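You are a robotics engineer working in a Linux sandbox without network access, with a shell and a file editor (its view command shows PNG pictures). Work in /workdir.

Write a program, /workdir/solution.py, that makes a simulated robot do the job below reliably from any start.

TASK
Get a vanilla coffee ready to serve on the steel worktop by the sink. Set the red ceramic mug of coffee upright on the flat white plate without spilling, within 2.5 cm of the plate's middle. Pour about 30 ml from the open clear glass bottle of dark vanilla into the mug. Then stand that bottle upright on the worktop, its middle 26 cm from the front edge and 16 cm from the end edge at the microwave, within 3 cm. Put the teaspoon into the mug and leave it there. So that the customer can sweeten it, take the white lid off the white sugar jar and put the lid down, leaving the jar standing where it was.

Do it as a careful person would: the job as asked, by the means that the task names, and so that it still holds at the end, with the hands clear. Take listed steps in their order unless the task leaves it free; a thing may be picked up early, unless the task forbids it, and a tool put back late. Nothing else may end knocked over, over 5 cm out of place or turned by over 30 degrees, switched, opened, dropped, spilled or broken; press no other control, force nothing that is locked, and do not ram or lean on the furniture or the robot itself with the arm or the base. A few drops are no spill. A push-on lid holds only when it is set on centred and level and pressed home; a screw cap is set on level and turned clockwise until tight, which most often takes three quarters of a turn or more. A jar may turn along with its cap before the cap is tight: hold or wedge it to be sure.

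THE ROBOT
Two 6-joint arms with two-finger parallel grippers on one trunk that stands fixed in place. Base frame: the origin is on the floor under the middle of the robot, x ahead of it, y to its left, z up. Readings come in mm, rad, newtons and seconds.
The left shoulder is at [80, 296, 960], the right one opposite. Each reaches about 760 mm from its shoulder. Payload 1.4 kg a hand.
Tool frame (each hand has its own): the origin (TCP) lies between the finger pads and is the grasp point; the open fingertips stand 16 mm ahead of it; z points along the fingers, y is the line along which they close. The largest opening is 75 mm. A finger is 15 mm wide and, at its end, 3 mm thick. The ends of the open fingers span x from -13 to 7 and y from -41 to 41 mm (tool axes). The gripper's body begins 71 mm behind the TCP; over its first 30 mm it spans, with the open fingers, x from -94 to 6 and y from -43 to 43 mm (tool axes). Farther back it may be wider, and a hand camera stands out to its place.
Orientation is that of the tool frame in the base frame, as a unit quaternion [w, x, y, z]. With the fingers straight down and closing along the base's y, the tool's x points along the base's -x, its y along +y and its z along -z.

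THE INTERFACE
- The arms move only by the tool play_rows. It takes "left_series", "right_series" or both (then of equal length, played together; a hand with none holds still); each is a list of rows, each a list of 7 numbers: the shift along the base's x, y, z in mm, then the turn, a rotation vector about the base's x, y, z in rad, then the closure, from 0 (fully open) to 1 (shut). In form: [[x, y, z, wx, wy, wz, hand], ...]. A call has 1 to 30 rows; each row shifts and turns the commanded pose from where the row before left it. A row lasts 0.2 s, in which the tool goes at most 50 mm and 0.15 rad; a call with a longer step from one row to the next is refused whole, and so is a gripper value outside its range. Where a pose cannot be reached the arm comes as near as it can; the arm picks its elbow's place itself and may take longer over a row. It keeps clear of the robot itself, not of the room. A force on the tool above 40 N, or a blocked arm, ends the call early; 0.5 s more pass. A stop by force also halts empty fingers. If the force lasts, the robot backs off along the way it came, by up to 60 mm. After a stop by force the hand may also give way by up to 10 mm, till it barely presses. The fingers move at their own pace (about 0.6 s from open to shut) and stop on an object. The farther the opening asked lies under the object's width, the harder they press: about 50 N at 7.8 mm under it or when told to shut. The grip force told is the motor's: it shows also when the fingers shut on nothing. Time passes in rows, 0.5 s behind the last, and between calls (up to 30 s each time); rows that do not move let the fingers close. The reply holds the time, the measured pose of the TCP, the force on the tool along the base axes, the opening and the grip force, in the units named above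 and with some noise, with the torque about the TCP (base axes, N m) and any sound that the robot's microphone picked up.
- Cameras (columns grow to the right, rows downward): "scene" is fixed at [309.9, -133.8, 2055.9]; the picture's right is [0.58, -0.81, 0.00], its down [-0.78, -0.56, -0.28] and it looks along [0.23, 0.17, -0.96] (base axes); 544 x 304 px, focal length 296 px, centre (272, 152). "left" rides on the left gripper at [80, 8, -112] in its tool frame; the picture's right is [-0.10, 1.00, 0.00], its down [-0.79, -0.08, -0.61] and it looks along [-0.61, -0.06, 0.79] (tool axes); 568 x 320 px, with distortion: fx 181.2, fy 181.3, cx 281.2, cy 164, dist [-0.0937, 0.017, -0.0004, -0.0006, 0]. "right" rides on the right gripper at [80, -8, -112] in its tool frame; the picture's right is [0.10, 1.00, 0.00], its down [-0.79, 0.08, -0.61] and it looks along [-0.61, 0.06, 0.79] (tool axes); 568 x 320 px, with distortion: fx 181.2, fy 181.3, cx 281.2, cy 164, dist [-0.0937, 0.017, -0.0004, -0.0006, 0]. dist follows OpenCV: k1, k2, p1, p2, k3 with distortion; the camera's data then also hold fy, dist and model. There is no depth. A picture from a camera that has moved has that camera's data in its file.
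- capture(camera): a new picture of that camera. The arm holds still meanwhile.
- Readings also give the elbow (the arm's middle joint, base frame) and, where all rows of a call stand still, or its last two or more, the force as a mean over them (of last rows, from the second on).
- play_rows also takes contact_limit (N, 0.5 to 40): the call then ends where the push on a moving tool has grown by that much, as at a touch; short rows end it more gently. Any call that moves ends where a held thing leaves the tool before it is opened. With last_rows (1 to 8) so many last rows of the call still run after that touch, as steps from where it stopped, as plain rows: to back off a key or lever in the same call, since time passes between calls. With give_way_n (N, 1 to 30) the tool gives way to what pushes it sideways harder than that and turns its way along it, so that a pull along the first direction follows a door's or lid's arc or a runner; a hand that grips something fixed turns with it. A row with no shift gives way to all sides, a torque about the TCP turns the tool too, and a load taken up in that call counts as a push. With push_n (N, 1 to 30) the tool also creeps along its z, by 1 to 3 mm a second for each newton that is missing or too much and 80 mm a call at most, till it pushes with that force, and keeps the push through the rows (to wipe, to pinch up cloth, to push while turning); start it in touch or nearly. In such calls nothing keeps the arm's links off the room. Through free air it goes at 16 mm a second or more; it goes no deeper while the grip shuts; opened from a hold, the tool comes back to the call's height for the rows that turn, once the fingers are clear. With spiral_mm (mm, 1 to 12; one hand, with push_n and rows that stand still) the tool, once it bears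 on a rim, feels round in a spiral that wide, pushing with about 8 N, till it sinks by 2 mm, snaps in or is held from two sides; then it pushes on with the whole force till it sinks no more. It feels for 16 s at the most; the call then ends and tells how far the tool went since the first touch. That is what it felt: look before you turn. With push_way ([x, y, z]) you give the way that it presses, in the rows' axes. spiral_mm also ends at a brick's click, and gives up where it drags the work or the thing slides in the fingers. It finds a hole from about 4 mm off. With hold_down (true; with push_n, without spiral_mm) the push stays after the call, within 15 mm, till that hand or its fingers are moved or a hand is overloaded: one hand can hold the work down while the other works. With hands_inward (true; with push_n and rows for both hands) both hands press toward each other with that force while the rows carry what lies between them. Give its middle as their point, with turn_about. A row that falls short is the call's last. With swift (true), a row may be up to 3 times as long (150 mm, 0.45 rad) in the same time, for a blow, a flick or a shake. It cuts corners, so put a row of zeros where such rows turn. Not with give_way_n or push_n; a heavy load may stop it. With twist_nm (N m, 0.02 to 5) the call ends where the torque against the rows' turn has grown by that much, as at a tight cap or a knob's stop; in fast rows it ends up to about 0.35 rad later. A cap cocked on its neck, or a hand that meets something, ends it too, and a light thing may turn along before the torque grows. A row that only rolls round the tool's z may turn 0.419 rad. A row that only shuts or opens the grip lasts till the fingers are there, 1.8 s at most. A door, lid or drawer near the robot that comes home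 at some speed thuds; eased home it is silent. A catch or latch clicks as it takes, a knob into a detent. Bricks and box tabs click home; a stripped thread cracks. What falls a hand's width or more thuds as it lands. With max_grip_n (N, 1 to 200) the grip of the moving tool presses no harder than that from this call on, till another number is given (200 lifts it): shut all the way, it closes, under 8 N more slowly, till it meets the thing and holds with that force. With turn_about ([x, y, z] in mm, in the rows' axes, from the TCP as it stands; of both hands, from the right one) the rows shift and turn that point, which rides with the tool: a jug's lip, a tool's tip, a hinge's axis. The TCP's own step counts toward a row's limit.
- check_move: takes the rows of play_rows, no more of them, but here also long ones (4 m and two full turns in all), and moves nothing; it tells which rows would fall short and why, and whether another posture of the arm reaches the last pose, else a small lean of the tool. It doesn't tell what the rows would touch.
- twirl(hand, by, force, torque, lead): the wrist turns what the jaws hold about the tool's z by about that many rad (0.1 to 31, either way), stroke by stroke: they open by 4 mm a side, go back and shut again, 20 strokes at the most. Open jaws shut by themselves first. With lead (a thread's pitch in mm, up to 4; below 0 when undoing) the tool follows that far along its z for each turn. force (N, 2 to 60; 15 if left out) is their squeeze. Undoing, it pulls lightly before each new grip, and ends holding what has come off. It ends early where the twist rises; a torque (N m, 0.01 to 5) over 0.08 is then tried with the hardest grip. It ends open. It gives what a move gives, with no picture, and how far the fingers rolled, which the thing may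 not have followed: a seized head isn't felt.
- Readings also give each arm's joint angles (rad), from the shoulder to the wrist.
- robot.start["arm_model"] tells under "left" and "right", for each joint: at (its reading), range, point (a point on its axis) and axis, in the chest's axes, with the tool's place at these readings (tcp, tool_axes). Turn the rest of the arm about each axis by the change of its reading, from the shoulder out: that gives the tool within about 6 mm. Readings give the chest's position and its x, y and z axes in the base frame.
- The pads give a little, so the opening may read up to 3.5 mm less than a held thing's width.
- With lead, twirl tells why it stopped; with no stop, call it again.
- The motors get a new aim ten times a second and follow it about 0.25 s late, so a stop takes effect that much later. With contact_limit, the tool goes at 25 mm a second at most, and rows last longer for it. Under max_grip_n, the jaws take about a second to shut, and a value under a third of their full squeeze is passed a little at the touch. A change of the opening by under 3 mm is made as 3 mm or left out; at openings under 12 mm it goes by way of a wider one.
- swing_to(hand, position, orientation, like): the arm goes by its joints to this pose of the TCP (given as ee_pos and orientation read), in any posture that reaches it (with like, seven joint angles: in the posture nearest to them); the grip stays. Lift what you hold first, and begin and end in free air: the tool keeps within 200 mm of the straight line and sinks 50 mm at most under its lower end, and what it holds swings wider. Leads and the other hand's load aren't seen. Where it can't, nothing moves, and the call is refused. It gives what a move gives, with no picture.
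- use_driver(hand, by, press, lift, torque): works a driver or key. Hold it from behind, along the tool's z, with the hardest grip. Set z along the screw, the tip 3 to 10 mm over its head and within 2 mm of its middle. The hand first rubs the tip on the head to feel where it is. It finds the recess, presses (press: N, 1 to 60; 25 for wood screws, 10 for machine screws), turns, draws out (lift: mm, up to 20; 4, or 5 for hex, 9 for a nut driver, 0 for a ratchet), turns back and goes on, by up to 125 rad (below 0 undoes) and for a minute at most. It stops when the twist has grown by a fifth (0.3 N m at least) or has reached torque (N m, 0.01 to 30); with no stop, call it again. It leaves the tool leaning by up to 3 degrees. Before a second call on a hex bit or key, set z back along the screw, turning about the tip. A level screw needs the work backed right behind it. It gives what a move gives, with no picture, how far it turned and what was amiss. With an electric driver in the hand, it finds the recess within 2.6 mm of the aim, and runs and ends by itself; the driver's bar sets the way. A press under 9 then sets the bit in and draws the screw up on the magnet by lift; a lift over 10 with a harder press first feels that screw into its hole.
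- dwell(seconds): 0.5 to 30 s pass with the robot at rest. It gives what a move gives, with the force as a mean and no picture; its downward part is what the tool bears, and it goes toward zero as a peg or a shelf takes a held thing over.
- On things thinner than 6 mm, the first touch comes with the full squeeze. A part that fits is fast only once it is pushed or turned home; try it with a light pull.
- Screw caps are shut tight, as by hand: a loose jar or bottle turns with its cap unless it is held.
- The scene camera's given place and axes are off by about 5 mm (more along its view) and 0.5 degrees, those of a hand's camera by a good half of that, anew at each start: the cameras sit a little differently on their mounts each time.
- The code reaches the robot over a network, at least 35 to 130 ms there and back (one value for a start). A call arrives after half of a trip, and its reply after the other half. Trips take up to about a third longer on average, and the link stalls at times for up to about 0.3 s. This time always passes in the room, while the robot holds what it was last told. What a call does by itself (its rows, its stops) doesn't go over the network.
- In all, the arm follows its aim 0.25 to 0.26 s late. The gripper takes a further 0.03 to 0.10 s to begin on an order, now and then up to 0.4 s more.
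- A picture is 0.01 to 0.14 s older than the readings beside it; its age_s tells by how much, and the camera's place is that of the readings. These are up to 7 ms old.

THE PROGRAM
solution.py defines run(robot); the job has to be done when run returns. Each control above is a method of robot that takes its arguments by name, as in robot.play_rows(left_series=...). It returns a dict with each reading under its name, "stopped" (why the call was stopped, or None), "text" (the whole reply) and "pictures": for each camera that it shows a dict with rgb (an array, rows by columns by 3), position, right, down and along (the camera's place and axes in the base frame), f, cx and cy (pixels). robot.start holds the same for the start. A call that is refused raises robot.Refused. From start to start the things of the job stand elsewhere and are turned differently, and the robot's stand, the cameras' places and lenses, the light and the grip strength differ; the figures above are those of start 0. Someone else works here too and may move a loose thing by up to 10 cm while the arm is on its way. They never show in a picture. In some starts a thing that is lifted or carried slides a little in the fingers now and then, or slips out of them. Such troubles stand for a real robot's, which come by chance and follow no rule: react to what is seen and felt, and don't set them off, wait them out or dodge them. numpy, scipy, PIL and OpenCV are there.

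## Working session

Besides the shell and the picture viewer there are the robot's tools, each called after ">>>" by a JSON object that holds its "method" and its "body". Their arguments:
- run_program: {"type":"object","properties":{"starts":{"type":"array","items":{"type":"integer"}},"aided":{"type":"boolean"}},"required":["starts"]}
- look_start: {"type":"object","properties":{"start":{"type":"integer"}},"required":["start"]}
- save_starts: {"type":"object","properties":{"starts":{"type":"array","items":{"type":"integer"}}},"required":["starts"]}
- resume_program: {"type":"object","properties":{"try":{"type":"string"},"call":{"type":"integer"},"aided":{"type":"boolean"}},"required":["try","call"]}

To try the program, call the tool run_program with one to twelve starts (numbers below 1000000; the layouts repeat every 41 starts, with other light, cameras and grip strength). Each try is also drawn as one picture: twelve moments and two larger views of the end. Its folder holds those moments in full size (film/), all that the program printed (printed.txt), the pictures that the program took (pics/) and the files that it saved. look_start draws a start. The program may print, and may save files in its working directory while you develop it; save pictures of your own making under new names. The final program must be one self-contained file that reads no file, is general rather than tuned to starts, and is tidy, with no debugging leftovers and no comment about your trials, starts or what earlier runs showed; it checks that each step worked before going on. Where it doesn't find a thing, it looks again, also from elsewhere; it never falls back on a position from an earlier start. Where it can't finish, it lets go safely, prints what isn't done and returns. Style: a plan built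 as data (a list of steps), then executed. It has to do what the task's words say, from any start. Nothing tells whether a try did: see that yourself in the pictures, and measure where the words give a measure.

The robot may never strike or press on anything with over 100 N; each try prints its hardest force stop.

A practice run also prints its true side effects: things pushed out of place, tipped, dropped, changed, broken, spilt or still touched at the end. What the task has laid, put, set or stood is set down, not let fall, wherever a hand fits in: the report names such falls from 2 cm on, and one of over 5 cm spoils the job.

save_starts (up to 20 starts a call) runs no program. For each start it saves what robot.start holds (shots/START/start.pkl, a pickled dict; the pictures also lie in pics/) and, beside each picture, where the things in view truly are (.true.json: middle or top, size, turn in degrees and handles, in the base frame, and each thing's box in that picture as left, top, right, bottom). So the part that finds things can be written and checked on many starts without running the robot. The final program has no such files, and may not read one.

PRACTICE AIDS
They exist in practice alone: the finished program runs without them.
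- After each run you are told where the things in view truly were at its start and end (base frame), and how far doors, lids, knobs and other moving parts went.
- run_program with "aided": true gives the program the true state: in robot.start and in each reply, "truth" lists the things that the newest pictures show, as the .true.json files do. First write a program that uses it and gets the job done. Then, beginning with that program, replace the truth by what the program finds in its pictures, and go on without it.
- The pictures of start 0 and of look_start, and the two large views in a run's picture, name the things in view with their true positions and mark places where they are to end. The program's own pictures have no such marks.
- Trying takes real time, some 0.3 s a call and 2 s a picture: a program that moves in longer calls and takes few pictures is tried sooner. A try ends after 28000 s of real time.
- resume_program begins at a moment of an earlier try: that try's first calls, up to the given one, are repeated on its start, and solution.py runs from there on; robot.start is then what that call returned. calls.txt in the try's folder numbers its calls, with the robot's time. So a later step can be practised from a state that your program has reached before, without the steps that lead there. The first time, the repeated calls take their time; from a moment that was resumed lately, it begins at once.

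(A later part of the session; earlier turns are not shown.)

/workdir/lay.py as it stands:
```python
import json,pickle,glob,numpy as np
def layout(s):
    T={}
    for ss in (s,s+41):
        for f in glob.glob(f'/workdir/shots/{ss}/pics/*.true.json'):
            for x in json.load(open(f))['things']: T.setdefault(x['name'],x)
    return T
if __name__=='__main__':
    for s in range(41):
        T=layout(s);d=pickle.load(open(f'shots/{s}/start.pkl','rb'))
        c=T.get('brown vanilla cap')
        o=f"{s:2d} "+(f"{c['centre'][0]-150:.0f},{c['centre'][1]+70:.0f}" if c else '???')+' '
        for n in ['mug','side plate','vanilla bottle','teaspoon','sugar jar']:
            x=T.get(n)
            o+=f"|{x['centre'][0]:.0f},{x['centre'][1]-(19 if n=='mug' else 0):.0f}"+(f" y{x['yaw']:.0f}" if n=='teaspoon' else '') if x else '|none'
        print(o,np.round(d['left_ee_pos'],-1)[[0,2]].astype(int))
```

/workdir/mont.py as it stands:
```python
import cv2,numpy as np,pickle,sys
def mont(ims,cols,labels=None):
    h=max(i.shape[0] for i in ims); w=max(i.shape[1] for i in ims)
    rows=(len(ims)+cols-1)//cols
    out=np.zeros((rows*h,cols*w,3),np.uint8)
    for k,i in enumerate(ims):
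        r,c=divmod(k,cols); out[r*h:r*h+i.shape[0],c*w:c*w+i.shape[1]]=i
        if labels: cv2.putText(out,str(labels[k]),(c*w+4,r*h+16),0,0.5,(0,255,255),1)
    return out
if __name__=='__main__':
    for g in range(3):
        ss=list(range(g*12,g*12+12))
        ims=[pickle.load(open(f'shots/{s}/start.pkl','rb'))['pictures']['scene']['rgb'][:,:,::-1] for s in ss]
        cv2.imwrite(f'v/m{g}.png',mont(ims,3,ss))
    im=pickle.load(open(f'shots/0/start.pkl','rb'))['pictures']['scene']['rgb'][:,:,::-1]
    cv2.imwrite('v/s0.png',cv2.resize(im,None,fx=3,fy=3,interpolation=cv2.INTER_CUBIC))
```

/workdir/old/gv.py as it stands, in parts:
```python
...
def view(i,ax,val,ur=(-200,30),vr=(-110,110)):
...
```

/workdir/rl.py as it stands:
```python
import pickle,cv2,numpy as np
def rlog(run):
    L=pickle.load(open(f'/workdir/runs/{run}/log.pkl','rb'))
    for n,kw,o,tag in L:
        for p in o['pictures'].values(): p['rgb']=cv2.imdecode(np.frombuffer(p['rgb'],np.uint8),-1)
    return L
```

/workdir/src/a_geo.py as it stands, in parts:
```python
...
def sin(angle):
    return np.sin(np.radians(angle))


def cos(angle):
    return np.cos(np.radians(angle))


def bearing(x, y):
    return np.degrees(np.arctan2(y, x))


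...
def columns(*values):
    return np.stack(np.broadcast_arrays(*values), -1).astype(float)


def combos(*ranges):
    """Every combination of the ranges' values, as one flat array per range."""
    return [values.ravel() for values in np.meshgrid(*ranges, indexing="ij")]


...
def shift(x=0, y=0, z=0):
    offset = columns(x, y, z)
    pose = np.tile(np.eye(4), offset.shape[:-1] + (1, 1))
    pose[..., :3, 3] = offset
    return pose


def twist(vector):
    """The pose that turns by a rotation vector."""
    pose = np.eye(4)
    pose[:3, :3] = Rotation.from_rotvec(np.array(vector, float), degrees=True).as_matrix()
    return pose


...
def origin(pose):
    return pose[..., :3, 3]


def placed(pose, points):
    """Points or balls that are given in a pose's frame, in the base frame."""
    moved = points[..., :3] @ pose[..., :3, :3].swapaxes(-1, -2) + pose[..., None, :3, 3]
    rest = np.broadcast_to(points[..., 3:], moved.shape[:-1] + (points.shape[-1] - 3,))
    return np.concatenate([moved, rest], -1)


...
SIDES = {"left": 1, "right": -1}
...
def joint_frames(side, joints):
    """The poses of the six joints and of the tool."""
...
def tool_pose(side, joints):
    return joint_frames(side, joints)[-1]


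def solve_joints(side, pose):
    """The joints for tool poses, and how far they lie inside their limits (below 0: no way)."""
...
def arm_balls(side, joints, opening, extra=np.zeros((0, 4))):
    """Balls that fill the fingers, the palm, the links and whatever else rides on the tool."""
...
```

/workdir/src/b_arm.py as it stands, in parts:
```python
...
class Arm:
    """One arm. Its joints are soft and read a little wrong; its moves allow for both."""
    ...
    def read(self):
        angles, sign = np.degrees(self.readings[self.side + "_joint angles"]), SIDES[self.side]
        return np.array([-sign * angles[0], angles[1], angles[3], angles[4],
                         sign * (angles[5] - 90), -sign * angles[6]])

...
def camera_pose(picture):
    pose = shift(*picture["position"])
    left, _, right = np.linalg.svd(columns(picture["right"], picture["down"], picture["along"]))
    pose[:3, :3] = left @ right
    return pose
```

View /workdir/v/a.png

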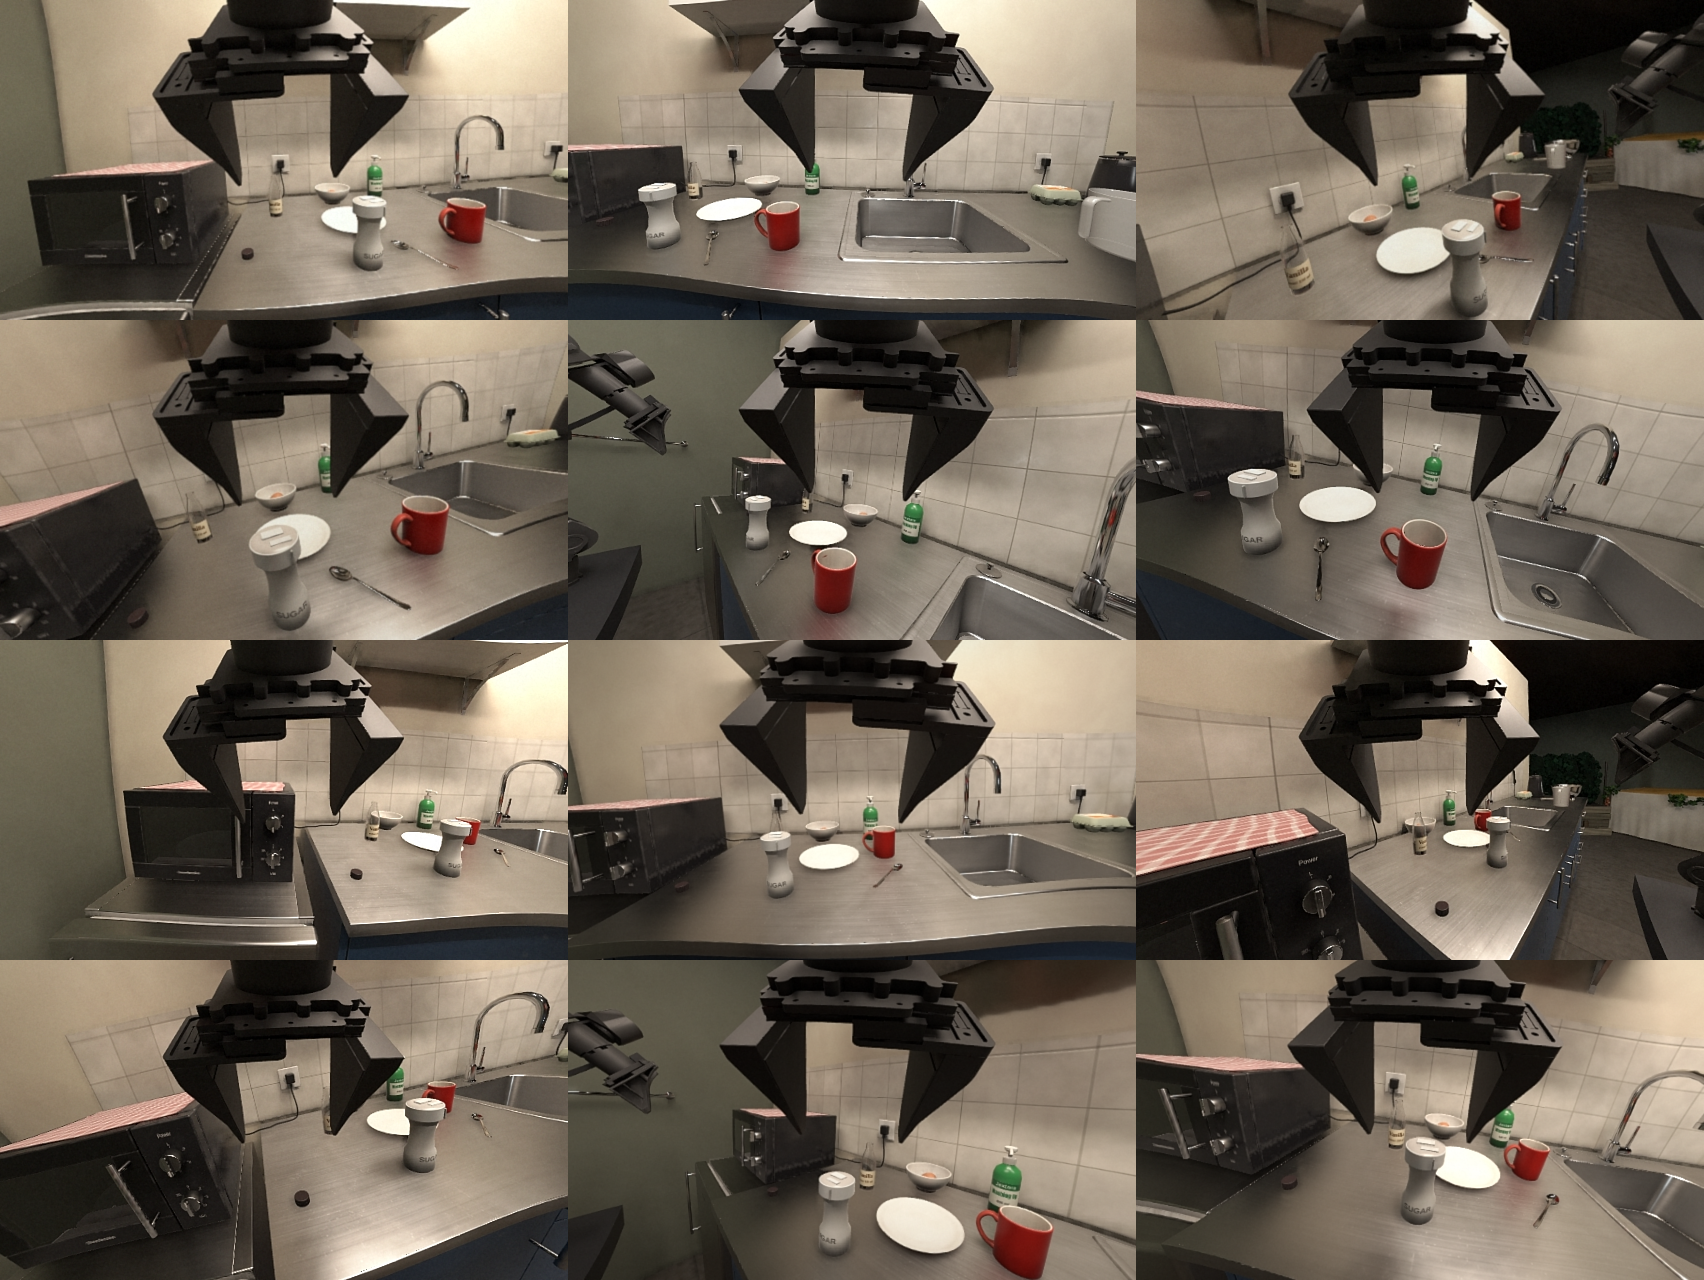

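```bash
cd /workdir; cat > src/c_see.py <<'E'


# ---------------------------------------------------------------- pictures

class Camera:
    """A camera that learns how it is truly turned from the room's square-set edges."""

    def __init__(self, robot, name, arm=None):
        self.robot, self.name, self.arm = robot, name, arm
        self.skew = np.zeros(3)     # the turn of the camera on its mount
        self.lessons = []

    def take(self, screens):
        picture = self.robot.capture(camera=self.name)["pictures"][self.name]
        return View(self, picture, screens)

    def pose(self, told):
        if self.arm:
            joints = solve_joints(self.name, told @ inv(self.arm.mount))[0] + self.arm.offsets
            told = tool_pose(self.name, joints) @ self.arm.mount
        return told @ twist(self.skew)

    def levers(self, told):
        """The axes about which errors of the mount and of the joints turn the camera."""
        axes = list(told[:3, :3].T)
        if self.arm:
            frames = joint_frames(self.name, solve_joints(self.name, told @ inv(self.arm.mount))[0])
            axes += [frame[:3, axis] for frame, axis in zip(frames, (2, 1, 1, 1, 2, 0))]
        return np.array(axes).T

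    def calibrate(self, views):
        """Fits the errors so that the straight edges in the views run along the base's axes."""
        self.lessons += [(view.told, *view.lines()) for view in views]
        spread = np.array([0.2, 0.2, 0.2, 0.6, 0.7, 0.9, 2, 2.5, 3] if self.arm else [0.4] * 3)
        errors = np.append(self.skew, self.arm.offsets if self.arm else [])
        for slack in (4, 3, 2, 1.5, 1, 0.7, 0.5, 0.4, 0.4)[0 if self.arm else 4:]:
            firmness, pull = np.diag(spread ** -2.0), errors / spread ** 2
            for told, normals, middles, lengths in self.lessons:
                rotation = self.pose(told)[:3, :3]
                normals = normals @ rotation.T
                sines = np.sqrt(np.maximum(1 - (middles @ rotation.T) ** 2, 0.05))
                line, axis = np.arange(len(normals)), np.abs(normals / sines).argmin(1)
                miss = np.degrees(normals / sines)[line, axis]
                slope = np.cross(normals, np.eye(3)[axis]) / sines[line, axis, None]
                weight = (np.minimum(lengths, 120) / 60) ** 2 / (
                    1 + (miss / np.hypot(slack, 15 / lengths)) ** 2) ** 2
                known = slope.T @ (slope * weight[:, None]) * 10
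                levers = self.levers(told)
                trust = levers.T @ inv(np.eye(3) + 0.25 ** 2 * known)
                firmness += trust @ known @ levers
                pull += trust @ slope.T @ (weight * miss) * 10
            errors = errors - np.linalg.solve(firmness, pull)
            self.skew = errors[:3]
            if self.arm:
                self.arm.offsets = errors[3:]


class View:
    """One picture with its camera's pose, its edges and its colours."""

    def __init__(self, camera, picture, screens):
        self.camera, self.told, self.screens = camera, camera_pose(picture), screens
        self.focal = np.array([picture["f"], picture.get("fy", picture["f"])])
        self.centre = np.array([picture["cx"], picture["cy"]])
        self.lens = np.array(picture.get("dist", np.zeros(5)), float)
        self.rgb = picture["rgb"].astype(np.float32)
        self.height, self.width = self.rgb.shape[:2]
        self.locate()
        self.edges = edge_map(self.rgb)
        self.colours = colour_maps(self.rgb)

    def locate(self):
        self.pose = self.camera.pose(self.told)
        self.rays = self.pixel_rays(4)
        self.screened = self.range_map(self.screens)

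    def pixel_rays(self, step):
        rows, across = np.mgrid[:self.height:step, :self.width:step] + (step - 1) / 2
        matrix = np.column_stack([np.vstack([np.diag(self.focal), (0, 0)]), (*self.centre, 1)])
        flat = cv2.undistortPointsIter(columns(across, rows).reshape(-1, 1, 2), matrix, self.lens,
                                       None, None, (cv2.TERM_CRITERIA_COUNT, 30, 0))
        rays = columns(*flat.reshape(*rows.shape, 2).transpose(2, 0, 1), 1)
        return rays / norm(rays, axis=-1, keepdims=True)

    def range_map(self, balls):
        """For every fourth pixel, how far it is to the nearest of the balls."""
        balls = placed(inv(self.pose), balls)
        balls = balls[norm(balls[:, :3], axis=1) > balls[:, 3] + 10]
        along = self.rays @ balls[:, :3].T
        hit = (along > 0) & ((balls[:, :3] ** 2).sum(1) - along ** 2 < (balls[:, 3] + 3) ** 2)
        ranges = np.where(hit, along, 1e4).min(-1, initial=1e4).astype(np.float32)
        return cv2.erode(cv2.morphologyEx(ranges, cv2.MORPH_OPEN, np.ones((5, 5))), np.ones((2, 2)))

    def project(self, points):
        """The pixel columns and rows of points that are given in the camera's frame."""
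        depth = np.maximum(points[..., 2], 1)
        x, y = np.clip(points[..., 0] / depth, -4, 4), np.clip(points[..., 1] / depth, -4, 4)
        k1, k2, p1, p2, k3 = self.lens
        square = x * x + y * y
        gain = 1 + square * (k1 + square * (k2 + square * k3)) + 2 * (p1 * y + p2 * x)
        return (self.focal[0] * (x * gain + p2 * square) + self.centre[0],
                self.focal[1] * (y * gain + p1 * square) + self.centre[1])

    def shows(self, points, across, rows, ranges):
        inside = (across > 2) & (across < self.width - 3) & (rows > 2) & (rows < self.height - 3)
        screen = ranges[np.clip(rows / 4, 0, ranges.shape[0] - 1).astype(int),
                        np.clip(across / 4, 0, ranges.shape[1] - 1).astype(int)]
        return inside & (points[..., 2] > 20) & (screen ** 2 > np.einsum("...i,...i", points, points))

    def lines(self):
        """The straight edges: their planes' normals, their middles' rays, their lengths in px."""
        focal = 1.1 * self.focal[0]
        half = np.array([self.width, self.height]) * (0.67 if self.lens.any() else 0.55)
        rows, across = np.mgrid[-half[1]:half[1], -half[0]:half[0]]
        grey = sampled(cv2.GaussianBlur(self.rgb.mean(2), (0, 0), 0.5),
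                       *self.project(columns(across, rows, focal)))
        light = np.log(grey + 25)
        detail = np.tanh(4 * (light - cv2.GaussianBlur(light, (0, 0), 6)))
        found = cv2.createLineSegmentDetector().detect((128 + 126 * detail).astype(np.uint8))[0]
        ends = (np.zeros((0, 2, 2)) if found is None else found.reshape(-1, 2, 2)) - half
        lengths = norm(ends[:, 0] - ends[:, 1], axis=1)
        rays = columns(ends[..., 0], ends[..., 1], focal)
        middles = rays.mean(1) / norm(rays.mean(1), axis=1, keepdims=True)
        normals = np.cross(rays[:, 0], rays[:, 1])
        keep = (lengths > 12) & self.shows(5000 * middles, *self.project(5000 * middles), self.screened)
        return normals[keep] / norm(normals[keep], axis=1, keepdims=True), middles[keep], lengths[keep]


def sampled(image, across, rows):
    """The image's values at a two-dimensional array of places."""
    return cv2.remap(image, across.astype(np.float32), rows.astype(np.float32),
                     cv2.INTER_LINEAR, borderMode=cv2.BORDER_REPLICATE)


def edge_map(rgb):
    """Per pixel, the edge's strength (0 to 1) times the cosine and sine of twice its normal's angle."""
    light = np.log(cv2.GaussianBlur(rgb, (0, 0), 0.6) + 20)
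    dx, dy = (cv2.Scharr(light, cv2.CV_32F, *order) / 32 for order in ((1, 0), (0, 1)))
    doubled = np.dstack([(dx * dx - dy * dy).mean(2), (2 * dx * dy).mean(2)])
    strength = np.sqrt(norm(doubled, axis=2, keepdims=True)) + 1e-6
    return doubled / (strength * (strength + 0.05))


def colour_maps(rgb):
    """Per pixel, how well (0 to 1) it fits each colour's name."""
    smooth = cv2.GaussianBlur(rgb, (0, 0), 0.7) + 8
    level = smooth.mean(2)
    plain = (level > 50) & (level < 235)
    cast = np.median((smooth / level[..., None])[plain], axis=0) if plain.any() else np.ones(3)
    red, green, blue = np.log(smooth / cast.astype(np.float32)).transpose(2, 0, 1)
    light = np.log(level) - cv2.blur(np.log(level), (61, 61))

    def rising(value, low, high):
        return np.clip((value - low) / (high - low), 0, 1)

    tinted = rising(np.maximum(np.abs(red - green), np.abs(green - blue)), 0.12, 0.3)
    return {"red": rising(red - np.maximum(green, blue), 0.3, 0.7),
            "green": rising(green - np.maximum(red, blue), 0.15, 0.45),
            "beige": rising(green - blue, 0.04, 0.16) * (1 - rising(np.abs(red - green), 0.15, 0.3)),
            "white": rising(light, -0.3, 0.5) * (1 - tinted),
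            "dark": rising(-light, 0.1, 0.8)}


# ---------------------------------------------------------------- the things' shapes

@dataclass(frozen=True)
class Shape:
    """A thing that is round about its z, with its foot at z = 0."""
    profile: tuple          # (height, radius) from the foot up
    rims: tuple             # (height, radius) of circles that show from above
    bands: tuple            # (height, radius) of circles that show on the near side
    colour: str
    coloured: tuple         # between these heights
    weight: float = 0.0     # N

    @property
    def height(self):
        return self.profile[-1][0]

    @property
    def radius(self):
        return max(radius for _, radius in self.profile)

    def radius_at(self, height):
        return np.interp(height, *zip(*self.profile))

    def balls(self):
        """Balls that fill it."""
        size = min(self.radius, self.height / 2, 16)
        balls = []
        for height in np.linspace(size, self.height - size, int(np.ceil(self.height / size / 1.5))):
            ring = max(self.radius_at(height) - size, 0)
            angles = np.linspace(0, 360, int(ring / 3.5) + 1, endpoint=False)
            balls.append(columns(ring * cos(angles), ring * sin(angles), height,
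                                 min(size, self.radius_at(height))))
        return np.vstack(balls)

    def outline(self, eye, fine):
        """Points and tangents of the edges seen from the eye, and which of them face it."""
        toward, away, up = bearing(eye[:, :1], eye[:, 1:2]), norm(eye[:, :2], axis=1)[:, None], eye[:, 2:]
        parts = []
        count = int(self.height / 14 * fine) if self.height > 25 else 0
        heights = (np.arange(count) + 0.5) / max(count, 1) * self.height
        radii = self.radius_at(heights)
        slopes = (self.radius_at(heights + 2) - self.radius_at(heights - 2)) / 4
        graze = (radii + slopes * (up - heights)) / np.maximum(away, 1)
        for sign in (-1, 1):
            angle = toward + sign * np.degrees(np.arccos(np.clip(graze, -1, 1)))
            x, y = cos(angle), sin(angle)
            parts.append((columns(radii * x, radii * y, heights), columns(slopes * x, slopes * y, 1),
                          np.abs(graze) < 0.95))
        for height, radius in self.rims + self.bands:
            count = int(np.clip(radius / 2.5, 8, 28) * fine)
            rim = (height, radius) in self.rims
            angle = np.linspace(-180, 180, count, endpoint=False) if rim else np.linspace(-70, 70, count // 2)
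            x, y = cos(toward + angle), sin(toward + angle)
            facing = (away * cos(angle) > 1.3 * radius) | (rim & (up > height))
            parts.append((columns(radius * x, radius * y, height), columns(-y, x, 0), facing))
        return [np.concatenate(part, 1) for part in zip(*parts)]

    def patches(self, eye):
        """Points on its coloured surface, and points just beside it."""
        toward = bearing(eye[:, :1], eye[:, 1:2])
        if self.height < 25:
            heights, angles = combos([self.height], np.arange(0, 360, 45))
            on, off = 0.8 * self.radius, self.radius + 10
            beside = angles
        else:
            heights, angles = combos(np.linspace(*self.coloured, 3), [-40, -15, 15, 40])
            on, off = self.radius_at(heights), self.radius_at(heights) + 10
            beside = 90 * np.sign(angles)
        return (columns(on * cos(toward + angles), on * sin(toward + angles), heights),
                columns(off * cos(toward + beside), off * sin(toward + beside), heights))


JAR_BODY = ((0, 31), (5, 32), (42, 32), (57, 25), (85, 22.5), (118, 28))
SHAPES = {
    "mug": Shape(((0, 37), (6, 39), (95, 39)), ((95, 38),), ((1, 38),), "red", (15, 80), 4.0),
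    "soap": Shape(((0, 30), (120, 30), (140, 20), (150, 12), (190, 8)), (), ((0, 30),), "green", (8, 125)),
    "plate": Shape(((0, 70), (20, 99)), ((19, 99),), (), "white", (0, 20)),
    "jar": Shape(JAR_BODY + ((119, 32.5), (146, 32.5)), ((146, 32),), ((0, 31), (119, 32.5)),
                 "white", (90, 140), 2.2),
    "bowl": Shape(((0, 35), (30, 62), (68, 78)), ((68, 78),), (), "white", (35, 62)),
    "bottle": Shape(((0, 24), (4, 25), (90, 25), (110, 22), (128, 15), (140, 11), (154, 11)),
                    ((154, 11),), ((1, 24), (19, 25), (70, 25)), "beige", (25, 64), 1.8),
    "cap": Shape(((0, 14.5), (16, 14.5)), ((16, 14.5),), ((0, 14.5),), "dark", (0, 16)),
}


def likeness(view, shape, poses, ranges, fine=1):
    """How well the shape at each pose explains the view, and how much of it would show."""
    local = inv(view.pose) @ poses
    eye = -np.einsum("nij,ni->nj", local[:, :3, :3], origin(local))
    points, tangents, facing = shape.outline(eye, fine)
    ahead, points = placed(local, points + tangents), placed(local, points)
    across, rows = view.project(points)
    dx, dy = np.subtract(view.project(ahead), (across, rows))
    edge = sampled(view.edges, across, rows)
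    fit = (edge[..., 0] * (dy * dy - dx * dx) - edge[..., 1] * 2 * dx * dy) / (dx * dx + dy * dy + 1e-9)
    weight = facing * view.shows(points, across, rows, ranges) / np.maximum(facing.sum(1, keepdims=True), 1)
    shown = weight.sum(1)
    on, off = (sampled(view.colours[shape.colour], *view.project(placed(local, patch))).mean(1)
               for patch in shape.patches(eye))
    return (weight * fit).sum(1), shown * (on - off), shown
E
cat > dv.py <<'E'
import sys,time,glob
from rl import *
from mont import mont
from lay import layout
for f in sorted(glob.glob('/workdir/src/[a-y]_*.py')): exec(compile(open(f).read(),f,'exec'))
np.set_printoptions(precision=1,suppress=True,linewidth=200)
NAMES={'mug':'mug','plate':'side plate','bottle':'vanilla bottle','jar':'sugar jar','cap':'brown vanilla cap','spoon':'teaspoon','lid':'white sugar lid'}
def truepos(t,n):
    c=np.array(t['centre'][:2],float)
    if n=='mug': c-=19*np.array([cos(t['yaw']),sin(t['yaw'])])
    return c
def survey_views(run):
    L=rlog(run);readings=dict(L[0][2]);arms={s:Arm(None,s,readings) for s in SIDES}
    cams={n:Camera(None,n,arms.get(n)) for n in('scene','left','right')};views=[]
    for n,kw,o,tag in L[1:]:
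        if n=='capture':
            c=kw['camera'];views.append(View(cams[c],o['pictures'][c],np.vstack([arm_balls(a.side,a.joints,a.opening) for a in arms.values()])))
        else: readings.update(o)
    for c in cams.values(): c.calibrate([v for v in views if v.camera is c])
    for v in views: v.pose=v.camera.pose(v.told)
    return arms,cams,views
def draw(v,items,mask=False,scale=1):
    im=v.rgb[:,:,::-1].astype(np.uint8).copy()
    if mask:
        m=cv2.resize(v.screened,(v.width,v.height),interpolation=0)<9000;im[m]=im[m]//2+np.array([80,40,0],np.uint8)
    im=cv2.resize(im,None,fx=scale,fy=scale,interpolation=cv2.INTER_CUBIC)
    for shape,pose in items:
        local=(inv(v.pose)@pose)[None];eye=origin(inv(local))
        P,_,F=shape.outline(eye,2);P=placed(local,P);a,r=v.project(P)
        for x,y in zip(a[F],r[F]):
            if -9<x<999 and -9<y<999: cv2.circle(im,(int((x+.5)*scale),int((y+.5)*scale)),0 if scale<2 else 1,(0,255,255),-1)
    return im if v.camera.name=='scene' else im[::-1,::-1]
E
cat > t1.py <<'E'
from dv import *
runs=[f'015_start{s}' for s in(0,2,6,8,9,17,25,30,34,37,38)]
for r in runs:
    t=time.time();arms,cams,views=survey_views(r);T=layout(int(r.split('start')[1])%41)
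    print(r,arms['left'].offsets,arms['right'].offsets,cams['scene'].skew,'%.1fs'%(time.time()-t))
    if r.endswith('t0'):
        items=[(SHAPES[n],shift(*truepos(T[NAMES[n]],n),910)) for n in NAMES if n in SHAPES]
        cv2.imwrite('v/a.png',mont([draw(views[i],items,True,1.5) for i in(0,1,4,6)],2))
E
python t1.py
```

```text
015_start0 [ 0.  -0.2 -0.3 -1.5  2.3  3.5] [-0.   0.   0.1  0.3 -1.3 -3.3] [ 0.  -0.3 -0.2] 1.0s
015_start2 [-0.   0.1  0.1  0.4  2.  -1.1] [-0.1  0.1  0.2  1.1 -0.9  3.9] [-0.2  0.1 -0.2] 0.8s
015_start6 [ 0.5  0.   0.   0.2 -1.3 -8. ] [ 0.  -0.1 -0.2 -0.9 -1.6 -0.7] [-0.  -0.   0.1] 0.9s
015_start8 [0.1 0.1 0.1 0.7 0.5 2.7] [ 0.1  0.1  0.1  0.6 -0.2 -2.8] [-0.1  0.2 -0.2] 0.9s
015_start9 [0.1 0.3 0.5 2.5 0.2 1.8] [-0.  -0.1 -0.2 -1.1  0.2 -3.4] [-0.1 -0.1 -0.2] 0.8s
015_start17 [ 0.   0.4  0.6  3.2  2.2 -0.2] [ 0.1  0.1  0.2  1.2 -1.  -0.8] [-0.1 -0.  -0.1] 1.0s
015_start25 [ 0.3  0.1  0.2  1.2  0.6 -0.6] [-0.1  0.3  0.5  2.4  0.2  2.5] [-0.1  0.1  0.1] 0.9s
015_start30 [ 0.2  0.1  0.2  1.1  0.6 -2.4] [-0.4  0.1  0.2  1.   1.3 -0.3] [0.2 0.2 0.2] 0.8s
015_start34 [ 0.6 -0.3 -0.5 -2.3 -1.8  0.2] [-0.1  0.2  0.3  1.3 -0.1 -0.8] [ 0.1 -0.2  0.1] 0.8s
015_start37 [-0.1  0.3  0.4  2.2  1.3  1.7] [-0.3 -0.  -0.1 -0.3 -0.9  1. ] [ 0.  -0.1 -0.2] 0.8s
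015_start38 [ 0.2 -0.1 -0.1 -0.6  0.9 -0.8] [-0.1 -0.1 -0.2 -1.  -1.2 -0.5] [0.1 0.3 0.1] 0.8s
```

View /workdir/v/a.png

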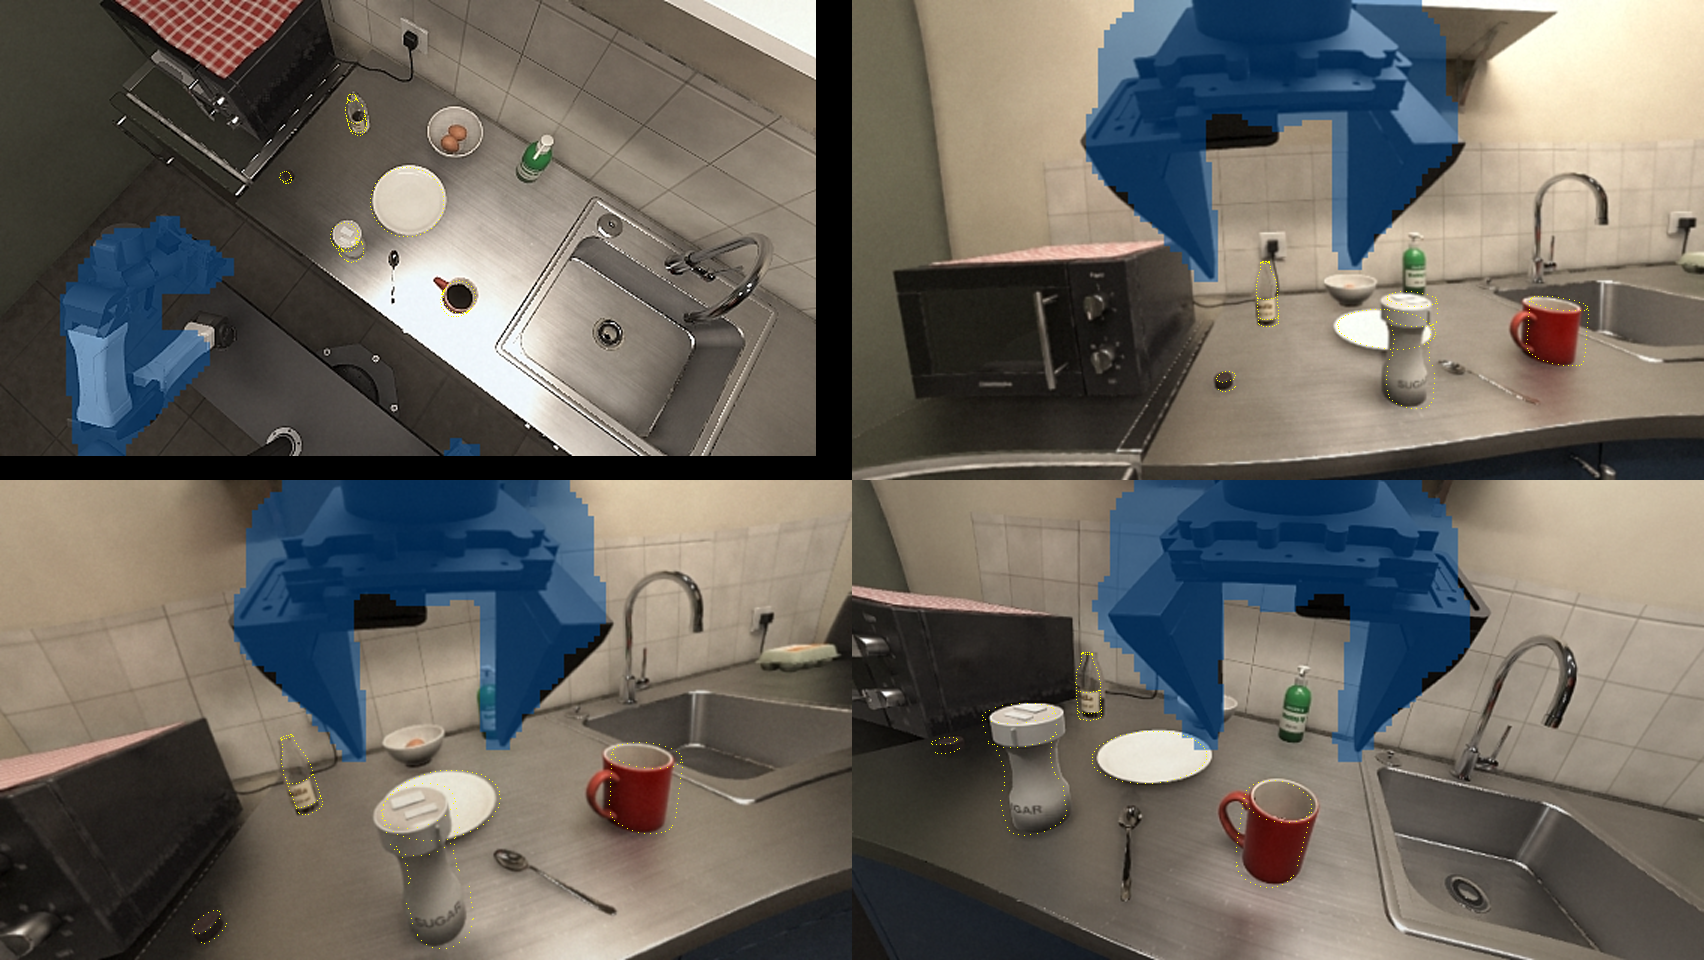

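```bash
cd /workdir; cat > t2.py <<'E'
from dv import *
runs=[f'015_start{s}' for s in(0,2,6,8,9,17,25,30,34,37,38)]
for r in runs:
    arms,cams,views=survey_views(r);T=layout(int(r.split('start')[1])%41);t=time.time()
    xs,ys=np.arange(280,1060,5.),np.arange(-600,620,5.);X,Y=combos(xs,ys);poses=shift(X,Y,910)
    out=r[4:]
    for n in SHAPES:
        S=np.zeros((2,len(xs),len(ys)));V=0;per=[]
        for v in views:
            e,c,s=[a.reshape(len(xs),len(ys)) for a in likeness(v,SHAPES[n],poses,v.screened)]
            tot=ndimage.maximum_filter(e+0.5*c,3);S[0]+=tot;S[1]+=c;V=V+s;per.append(e+.5*c)
        A=S[0]/(V+1);i,j=np.unravel_index(A.argmax(),A.shape);p=np.array([xs[i],ys[j]])
        far=np.hypot(X-p[0],Y-p[1]).reshape(A.shape)>50
        out+=f' | {n} {A.max():.2f}/{A[far].max():.2f} c{S[1][i,j]/V[i,j]:.1f} '+(str((p-truepos(T[NAMES[n]],n)).astype(int)) if n in NAMES else str(p.astype(int)))
    print(out,'%.0fs'%(time.time()-t))
E
python t2.py
```

```text
Traceback (most recent call last):
  File "/workdir/t2.py", line 10, in <module>
    e,c,s=[a.reshape(len(xs),len(ys)) for a in likeness(v,SHAPES[n],poses,v.screened)]
                                               ~~~~~~~~^^^^^^^^^^^^^^^^^^^^^^^^^^^^^^
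  File "/workdir/src/c_see.py", line 258, in likeness
    edge = sampled(view.edges, across, rows)
  File "/workdir/src/c_see.py", line 131, in sampled
    return cv2.remap(image, across.astype(np.float32), rows.astype(np.float32),
           ~~~~~~~~~^^^^^^^^^^^^^^^^^^^^^^^^^^^^^^^^^^^^^^^^^^^^^^^^^^^^^^^^^^^
cv2.error: OpenCV(4.12.0) /io/opencv/modules/imgproc/src/imgwarp.cpp:1713: error: (-215:Assertion failed) dst.cols < SHRT_MAX && dst.rows < SHRT_MAX && src.cols < SHRT_MAX && src.rows < SHRT_MAX in function 'remap'
```

```bash
cd /workdir; cat > t3.py <<'E'
from dv import *
runs=[f'015_start{s}' for s in(0,2,6,8,9,25,34,38)]
ims=[]
for r in runs:
    arms,cams,views=survey_views(r);T=layout(int(r.split('start')[1])%41);c=np.array(T['brown vanilla cap']['centre'][:2])+[-150,70]
    X,Y=np.meshgrid(c[0]+np.arange(520,-80,-2.5),c[1]+np.arange(120,-130,-2.5),indexing='ij')
    for v in [views[i] for i in(0,1,3,4)]:
        P=placed(inv(v.pose),columns(X,Y,910));a,b=v.project(P)
        im=sampled(v.rgb,a,b)*v.shows(P,a,b,v.screened)[...,None]
        im=(255*(im/255)**.6).astype(np.uint8)[:,:,::-1].copy()
        im[[0,1,2,3,-1,-2,-3,-4],48]=(0,255,0);im[208,:5]=(0,255,0);im[208,-5:]=(0,255,0)
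        ims.append(im)
cv2.imwrite('v/a.png',cv2.resize(mont(ims,16),None,fx=1.1,fy=1.6))
E
python t3.py
```

```text
(no output)
```

View /workdir/v/a.png

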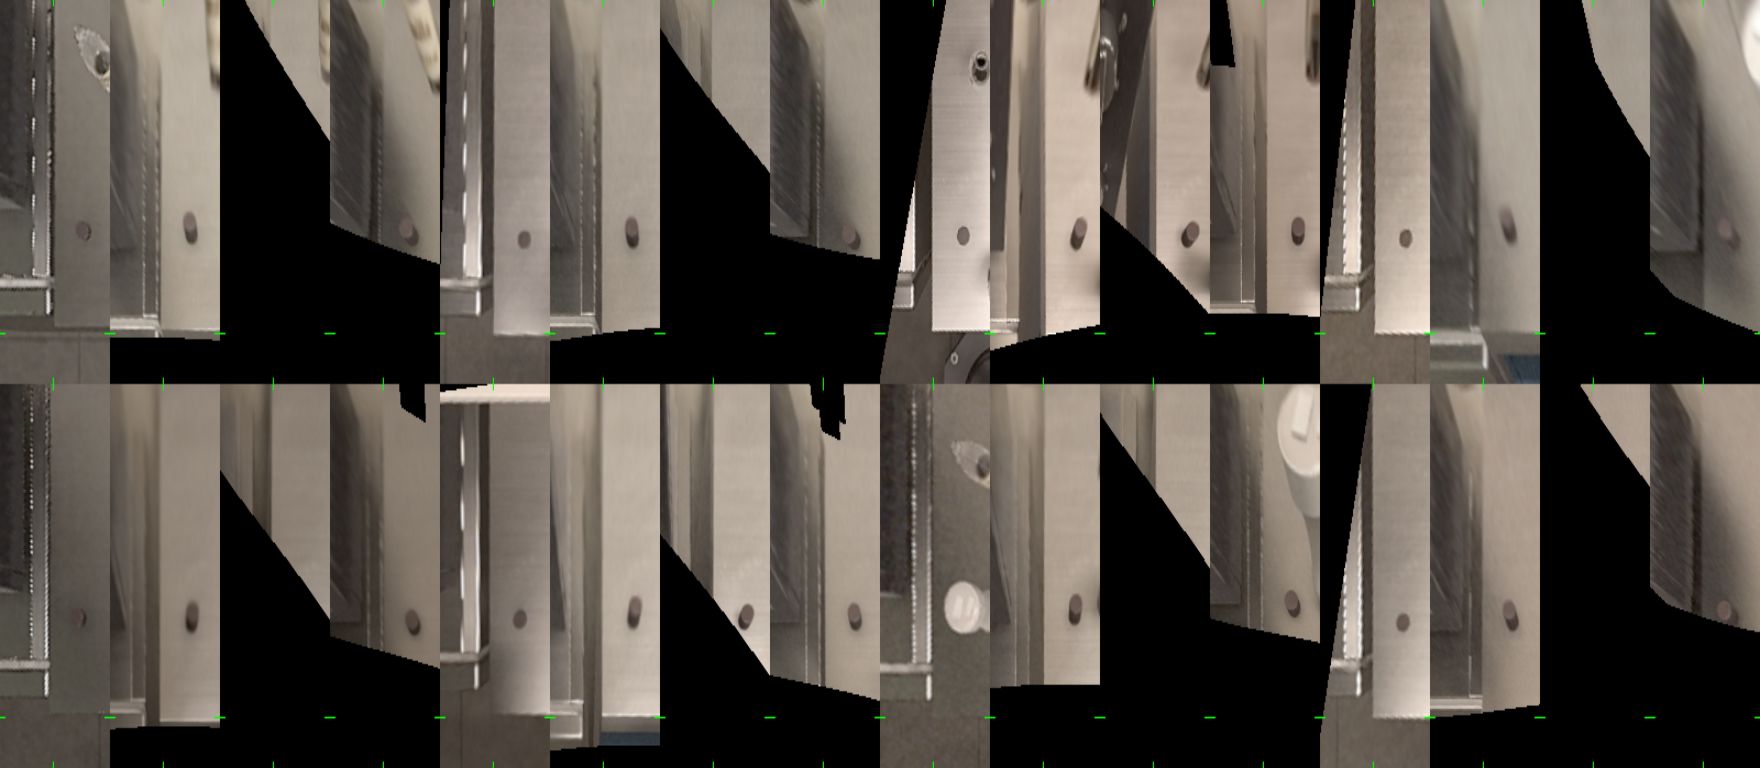

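```bash
cd /workdir; python - <<'E'
s=open('src/c_see.py').read()
i=s.index('def likeness(')
s=s[:i]+'''def eye_in(local):
    """Where the camera is in a thing's frame, given that frame's poses in the camera's."""
    return -np.einsum("nij,ni->nj", local[:, :3, :3], origin(local))


def colour_fit(view, shape, poses):
    """How much better the shape's colour fits on it than beside it (up to 1), at each pose."""
    local = inv(view.pose) @ poses
    on, off = (placed(local, patch) for patch in shape.patches(eye_in(local)))
    colour, pixels = view.colours[shape.colour], view.project(on)
    contrast = sampled(colour, *pixels) - sampled(colour, *view.project(off))
    return (contrast * view.shows(on, *pixels, view.screened)).mean(1)


def edge_fit(view, shape, poses, ranges, fine=1):
    """The share of the shape's outline that lies on edges, and the share that would show."""
    local = inv(view.pose) @ poses
    points, tangents, facing = shape.outline(eye_in(local), fine)
    ahead, points = placed(local, points + tangents), placed(local, points)
    across, rows = view.project(points)
    dx, dy = np.subtract(view.project(ahead), (across, rows))
    edge = sampled(view.edges, across, rows)
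    fit = (edge[..., 0] * (dy * dy - dx * dx) - edge[..., 1] * 2 * dx * dy) / (dx * dx + dy * dy + 1e-9)
    weight = facing * view.shows(points, across, rows, ranges) / np.maximum(facing.sum(1), 1)[:, None]
    return (weight * fit).sum(1), weight.sum(1)


def worktop_edge(views, axis, places, span):
    """Where the plain worktop begins, going inward through the places along x or y (axis 0, 1)."""
    along, inward = np.meshgrid(np.linspace(*span, 80), places, indexing="ij")
    grid = columns(inward, along, TOP) if axis == 0 else columns(along, inward, TOP)
    votes = np.zeros(len(places))
    for view in views:
        points = placed(inv(view.pose), grid)
        pixels = view.project(points)
        light = np.log(sampled(view.rgb, *pixels).mean(2) + 15)
        step = np.tanh(ndimage.gaussian_filter1d(light, 1.5, axis=1, order=1) / 0.03)
        shown = view.shows(points, *pixels, view.screened)
        line = (step * shown).sum(0) / (shown.sum(0) + 15)
        beyond = np.roll(ndimage.maximum_filter1d(np.abs(line), 25), -20)
        votes += ndimage.gaussian_filter1d(np.maximum(np.maximum(line, -0.6 * line) - beyond, 0), 2)
    return places[votes.argmax()], votes
'''
s=s.replace('''# ---------------------------------------------------------------- pictures
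''','''# ---------------------------------------------------------------- pictures

TOP = 910.0     # the worktop's height

''')
open('src/c_see.py','w').write(s)
E
cat > t2.py <<'E'
from dv import *
runs=[f'015_start{s}' for s in(0,2,6,8,9,17,25,30,34,37,38)]
for r in runs:
    arms,cams,views=survey_views(r);T=layout(int(r.split('start')[1])%41);t=time.time()
    c=np.array(T['brown vanilla cap']['centre'][:2])+[-150,70]
    P=np.arange(200,650,2.);xf,vo=worktop_edge(views,0,P,(-400,200));m1=vo.max(),vo[abs(P-xf)>14].max()
    P=np.arange(800,0,-2.);ye,vo=worktop_edge(views,1,P,(xf+10,xf+400));m2=vo.max(),vo[abs(P-ye)>14].max()
    out=r[9:]+' %s %.1f/%.1f %.1f/%.1f'%(np.array([xf,ye])-c,*m1,*m2)
    xs,ys=np.arange(xf+10,xf+610,5.),np.arange(ye-850,ye,5.);X,Y=combos(xs,ys);poses=shift(X,Y,910);sh=len(xs),len(ys)
    for n in SHAPES:
        C=sum(colour_fit(v,SHAPES[n],poses[::1]) for v in views)
        keep=np.argsort(-C)[:3000];S=0;V=0
        for v in views:
            e=np.zeros(len(X));s=np.zeros(len(X));e[keep],s[keep]=edge_fit(v,SHAPES[n],poses[keep],v.screened)
            S=S+ndimage.maximum_filter(e.reshape(sh),3).ravel();V=V+s
        A=np.zeros(len(X));A[keep]=((S+0.7*C)/(V+1))[keep];i=A.argmax();p=np.array([X[i],Y[i]])
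        far=np.hypot(X-p[0],Y-p[1])>50
        out+=f' | {n} {A.max():.2f}/{A[far].max():.2f} c{C[i]/V[i]:.1f} '+(str((p-truepos(T[NAMES[n]],n)).astype(int)) if n in NAMES else str((p-c).astype(int)))
    print(out,'%.0fs'%(time.time()-t))
E
python t2.py
```

```text
0 [ 6. -2.] 3.3/0.5 1.2/0.4 | mug 0.94/0.23 c0.7 [ 7 -5] | soap 0.59/0.24 c0.3 [ 561 -602] | plate 0.99/0.23 c0.6 [ 4 -2] | jar 0.57/0.28 c0.3 [11  2] | bowl 0.40/0.35 c0.5 [ 336 -352] | bottle 0.46/0.27 c0.3 [9 8] | cap 0.55/0.39 c0.4 [ 381 -527] 4s
2 [-4.  0.] 1.3/0.2 1.6/0.6 | mug 1.01/0.27 c0.9 [-4  1] | soap 0.52/0.20 c0.3 [ 546 -600] | plate 1.01/0.28 c0.6 [-4  5] | jar 0.53/0.25 c0.2 [-8 -2] | bowl 0.31/0.29 c0.4 [ 296 -540] | bottle 0.34/0.25 c0.2 [4 4] | cap 0.49/0.41 c0.2 [-9  0] 3s
6 [12. -6.] 1.6/0.5 2.2/0.6 | mug 0.92/0.40 c0.8 [ 3 -2] | soap 0.49/0.24 c0.3 [ 547 -601] | plate 0.76/0.30 c0.4 [12 -4] | jar 0.50/0.25 c0.2 [  7 -10] | bowl 0.31/0.29 c0.3 [ 382 -201] | bottle 0.33/0.27 c0.1 [ 3 -2] | cap 0.53/0.45 c0.3 [-3 -6] 4s
8 [-4. -2.] 3.7/0.7 1.3/0.4 | mug 1.03/0.22 c0.9 [ 0 -4] | soap 0.53/0.16 c0.3 [ 546 -602] | plate 0.87/0.30 c0.5 [-4  2] | jar 0.56/0.27 c0.2 [-3 -1] | bowl 0.39/0.35 c0.4 [ 311 -572] | bottle 0.38/0.37 c0.2 [0 1] | cap 0.50/0.42 c0.2 [ 371 -532] 4s
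9 [8. 4.] 1.6/0.7 1.8/0.8 | mug 0.88/0.29 c0.7 [0 0] | soap 0.50/0.24 c0.3 [ 548 -601] | plate 0.95/0.20 c0.6 [ 2 -1] | jar 0.50/0.23 c0.2 [ 3 -7] | bowl 0.37/0.33 c0.5 [ 353 -406] | bottle 0.37/0.29 c0.2 [ 5 -2] | cap 0.44/0.41 c0.2 [ 378 -521] 4s
17 [-2.  2.] 2.8/0.5 2.1/0.6 | mug 0.90/0.30 c0.8 [2 1] | soap 0.44/0.16 c0.3 [ 548 -603] | plate 0.83/0.25 c0.4 [1 1] | jar 0.21/0.17 c0.1 [-15 -13] | bowl 0.30/0.28 c0.3 [ 308 -558] | bottle 0.46/0.23 c0.3 [6 3] | cap 0.54/0.36 c0.2 [-2  2] 4s
25 [-2.  2.] 2.9/0.3 2.2/0.8 | mug 0.68/0.19 c0.5 [-3  0] | soap 0.34/0.18 c0.2 [ 553 -603] | plate 0.92/0.29 c0.5 [-2  1] | jar 0.21/0.19 c0.2 [  5 -55] | bowl 0.31/0.29 c0.3 [ 288 -523] | bottle 0.29/0.18 c0.1 [10  2] | cap 0.61/0.46 c0.3 [-2  2] 3s
30 [-2.  0.] 3.2/0.2 2.1/0.8 | mug 1.02/0.35 c0.8 [-1  1] | soap 0.55/0.19 c0.4 [ 548 -600] | plate 0.98/0.26 c0.6 [ 3 -1] | jar 0.49/0.21 c0.1 [-9 -5] | bowl 0.28/0.28 c0.3 [ 298 -435] | bottle 0.34/0.27 c0.2 [-4  6] | cap 0.67/0.45 c0.3 [-7  5] 3s
34 [ 2. -2.] 1.4/0.3 1.6/0.3 | mug 0.97/0.31 c0.8 [4 2] | soap 0.56/0.17 c0.3 [ 557 -602] | plate 1.04/0.26 c0.7 [ 7 -2] | jar 0.73/0.32 c0.5 [ 0 -5] | bowl 0.30/0.29 c0.4 [182 -67] | bottle 0.42/0.29 c0.3 [-3  0] | cap 0.50/0.43 c0.4 [ -78 -532] 4s
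37 [-2. -2.] 3.5/0.4 2.8/0.5 | mug 0.82/0.25 c0.7 [ 4 -7] | soap 0.55/0.24 c0.3 [ 543 -602] | plate 0.86/0.28 c0.5 [-1 -2] | jar 0.24/0.18 c0.3 [ 379 -322] | bowl 0.37/0.34 c0.4 [ 393 -382] | bottle 0.39/0.30 c0.2 [-4 -3] | cap 0.69/0.49 c0.3 [-7 -2] 3s
38 [2. 2.] 0.7/0.7 1.3/0.3 | mug 0.93/0.23 c0.8 [ 9 -1] | soap 0.58/0.20 c0.4 [ 557 -603] | plate 0.78/0.24 c0.4 [ 9 -3] | jar 0.47/0.27 c0.3 [  9 -12] | bowl 0.41/0.33 c0.5 [ 392 -438] | bottle 0.29/0.29 c0.2 [  53 -346] | cap 0.52/0.51 c0.4 [ 367 -168] 4s
```

```bash
cd /workdir; cat > t3.py <<'E'
from dv import *
ims=[]
def cropat(v,p,items,size=60,scale=3):
    im=draw(v,items,False,scale)
    a,b=v.project(placed(inv(v.pose),np.array([p],float)))
    a,b=a[0],b[0]
    if v.camera.name!='scene': a,b=v.width-1-a,v.height-1-b
    return cv2.getRectSubPix(im,(int(size*scale),int(size*scale)),(float(a*scale),float(b*scale)))
for s,bp in((0,(505,-345)),(37,(470,-350)),(38,(500,-450))):
    arms,cams,views=survey_views(f'015_start{s}');T=layout(s);c=np.array(T['brown vanilla cap']['centre'][:2])+[-150,70]
    for v in [views[i] for i in(0,3,4,5,6)]: ims.append(cropat(v,(*(c+bp),945),[],70,3.))
    t=T['teaspoon']
    for v in [views[i] for i in(2,4,6)]: ims.append(cropat(v,t['centre'],[],70,3.))
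for s in(17,25,37):
    arms,cams,views=survey_views(f'015_start{s}');T=layout(s);p=truepos(T['sugar jar'],'jar')
    for v in views+views[:1]: ims.append(cropat(v,(*p,985),[(SHAPES['jar'],shift(*p,910))],105,2))
cv2.imwrite('v/a.png',mont(ims,8))
E
python t3.py
```

```text
(no output)
```

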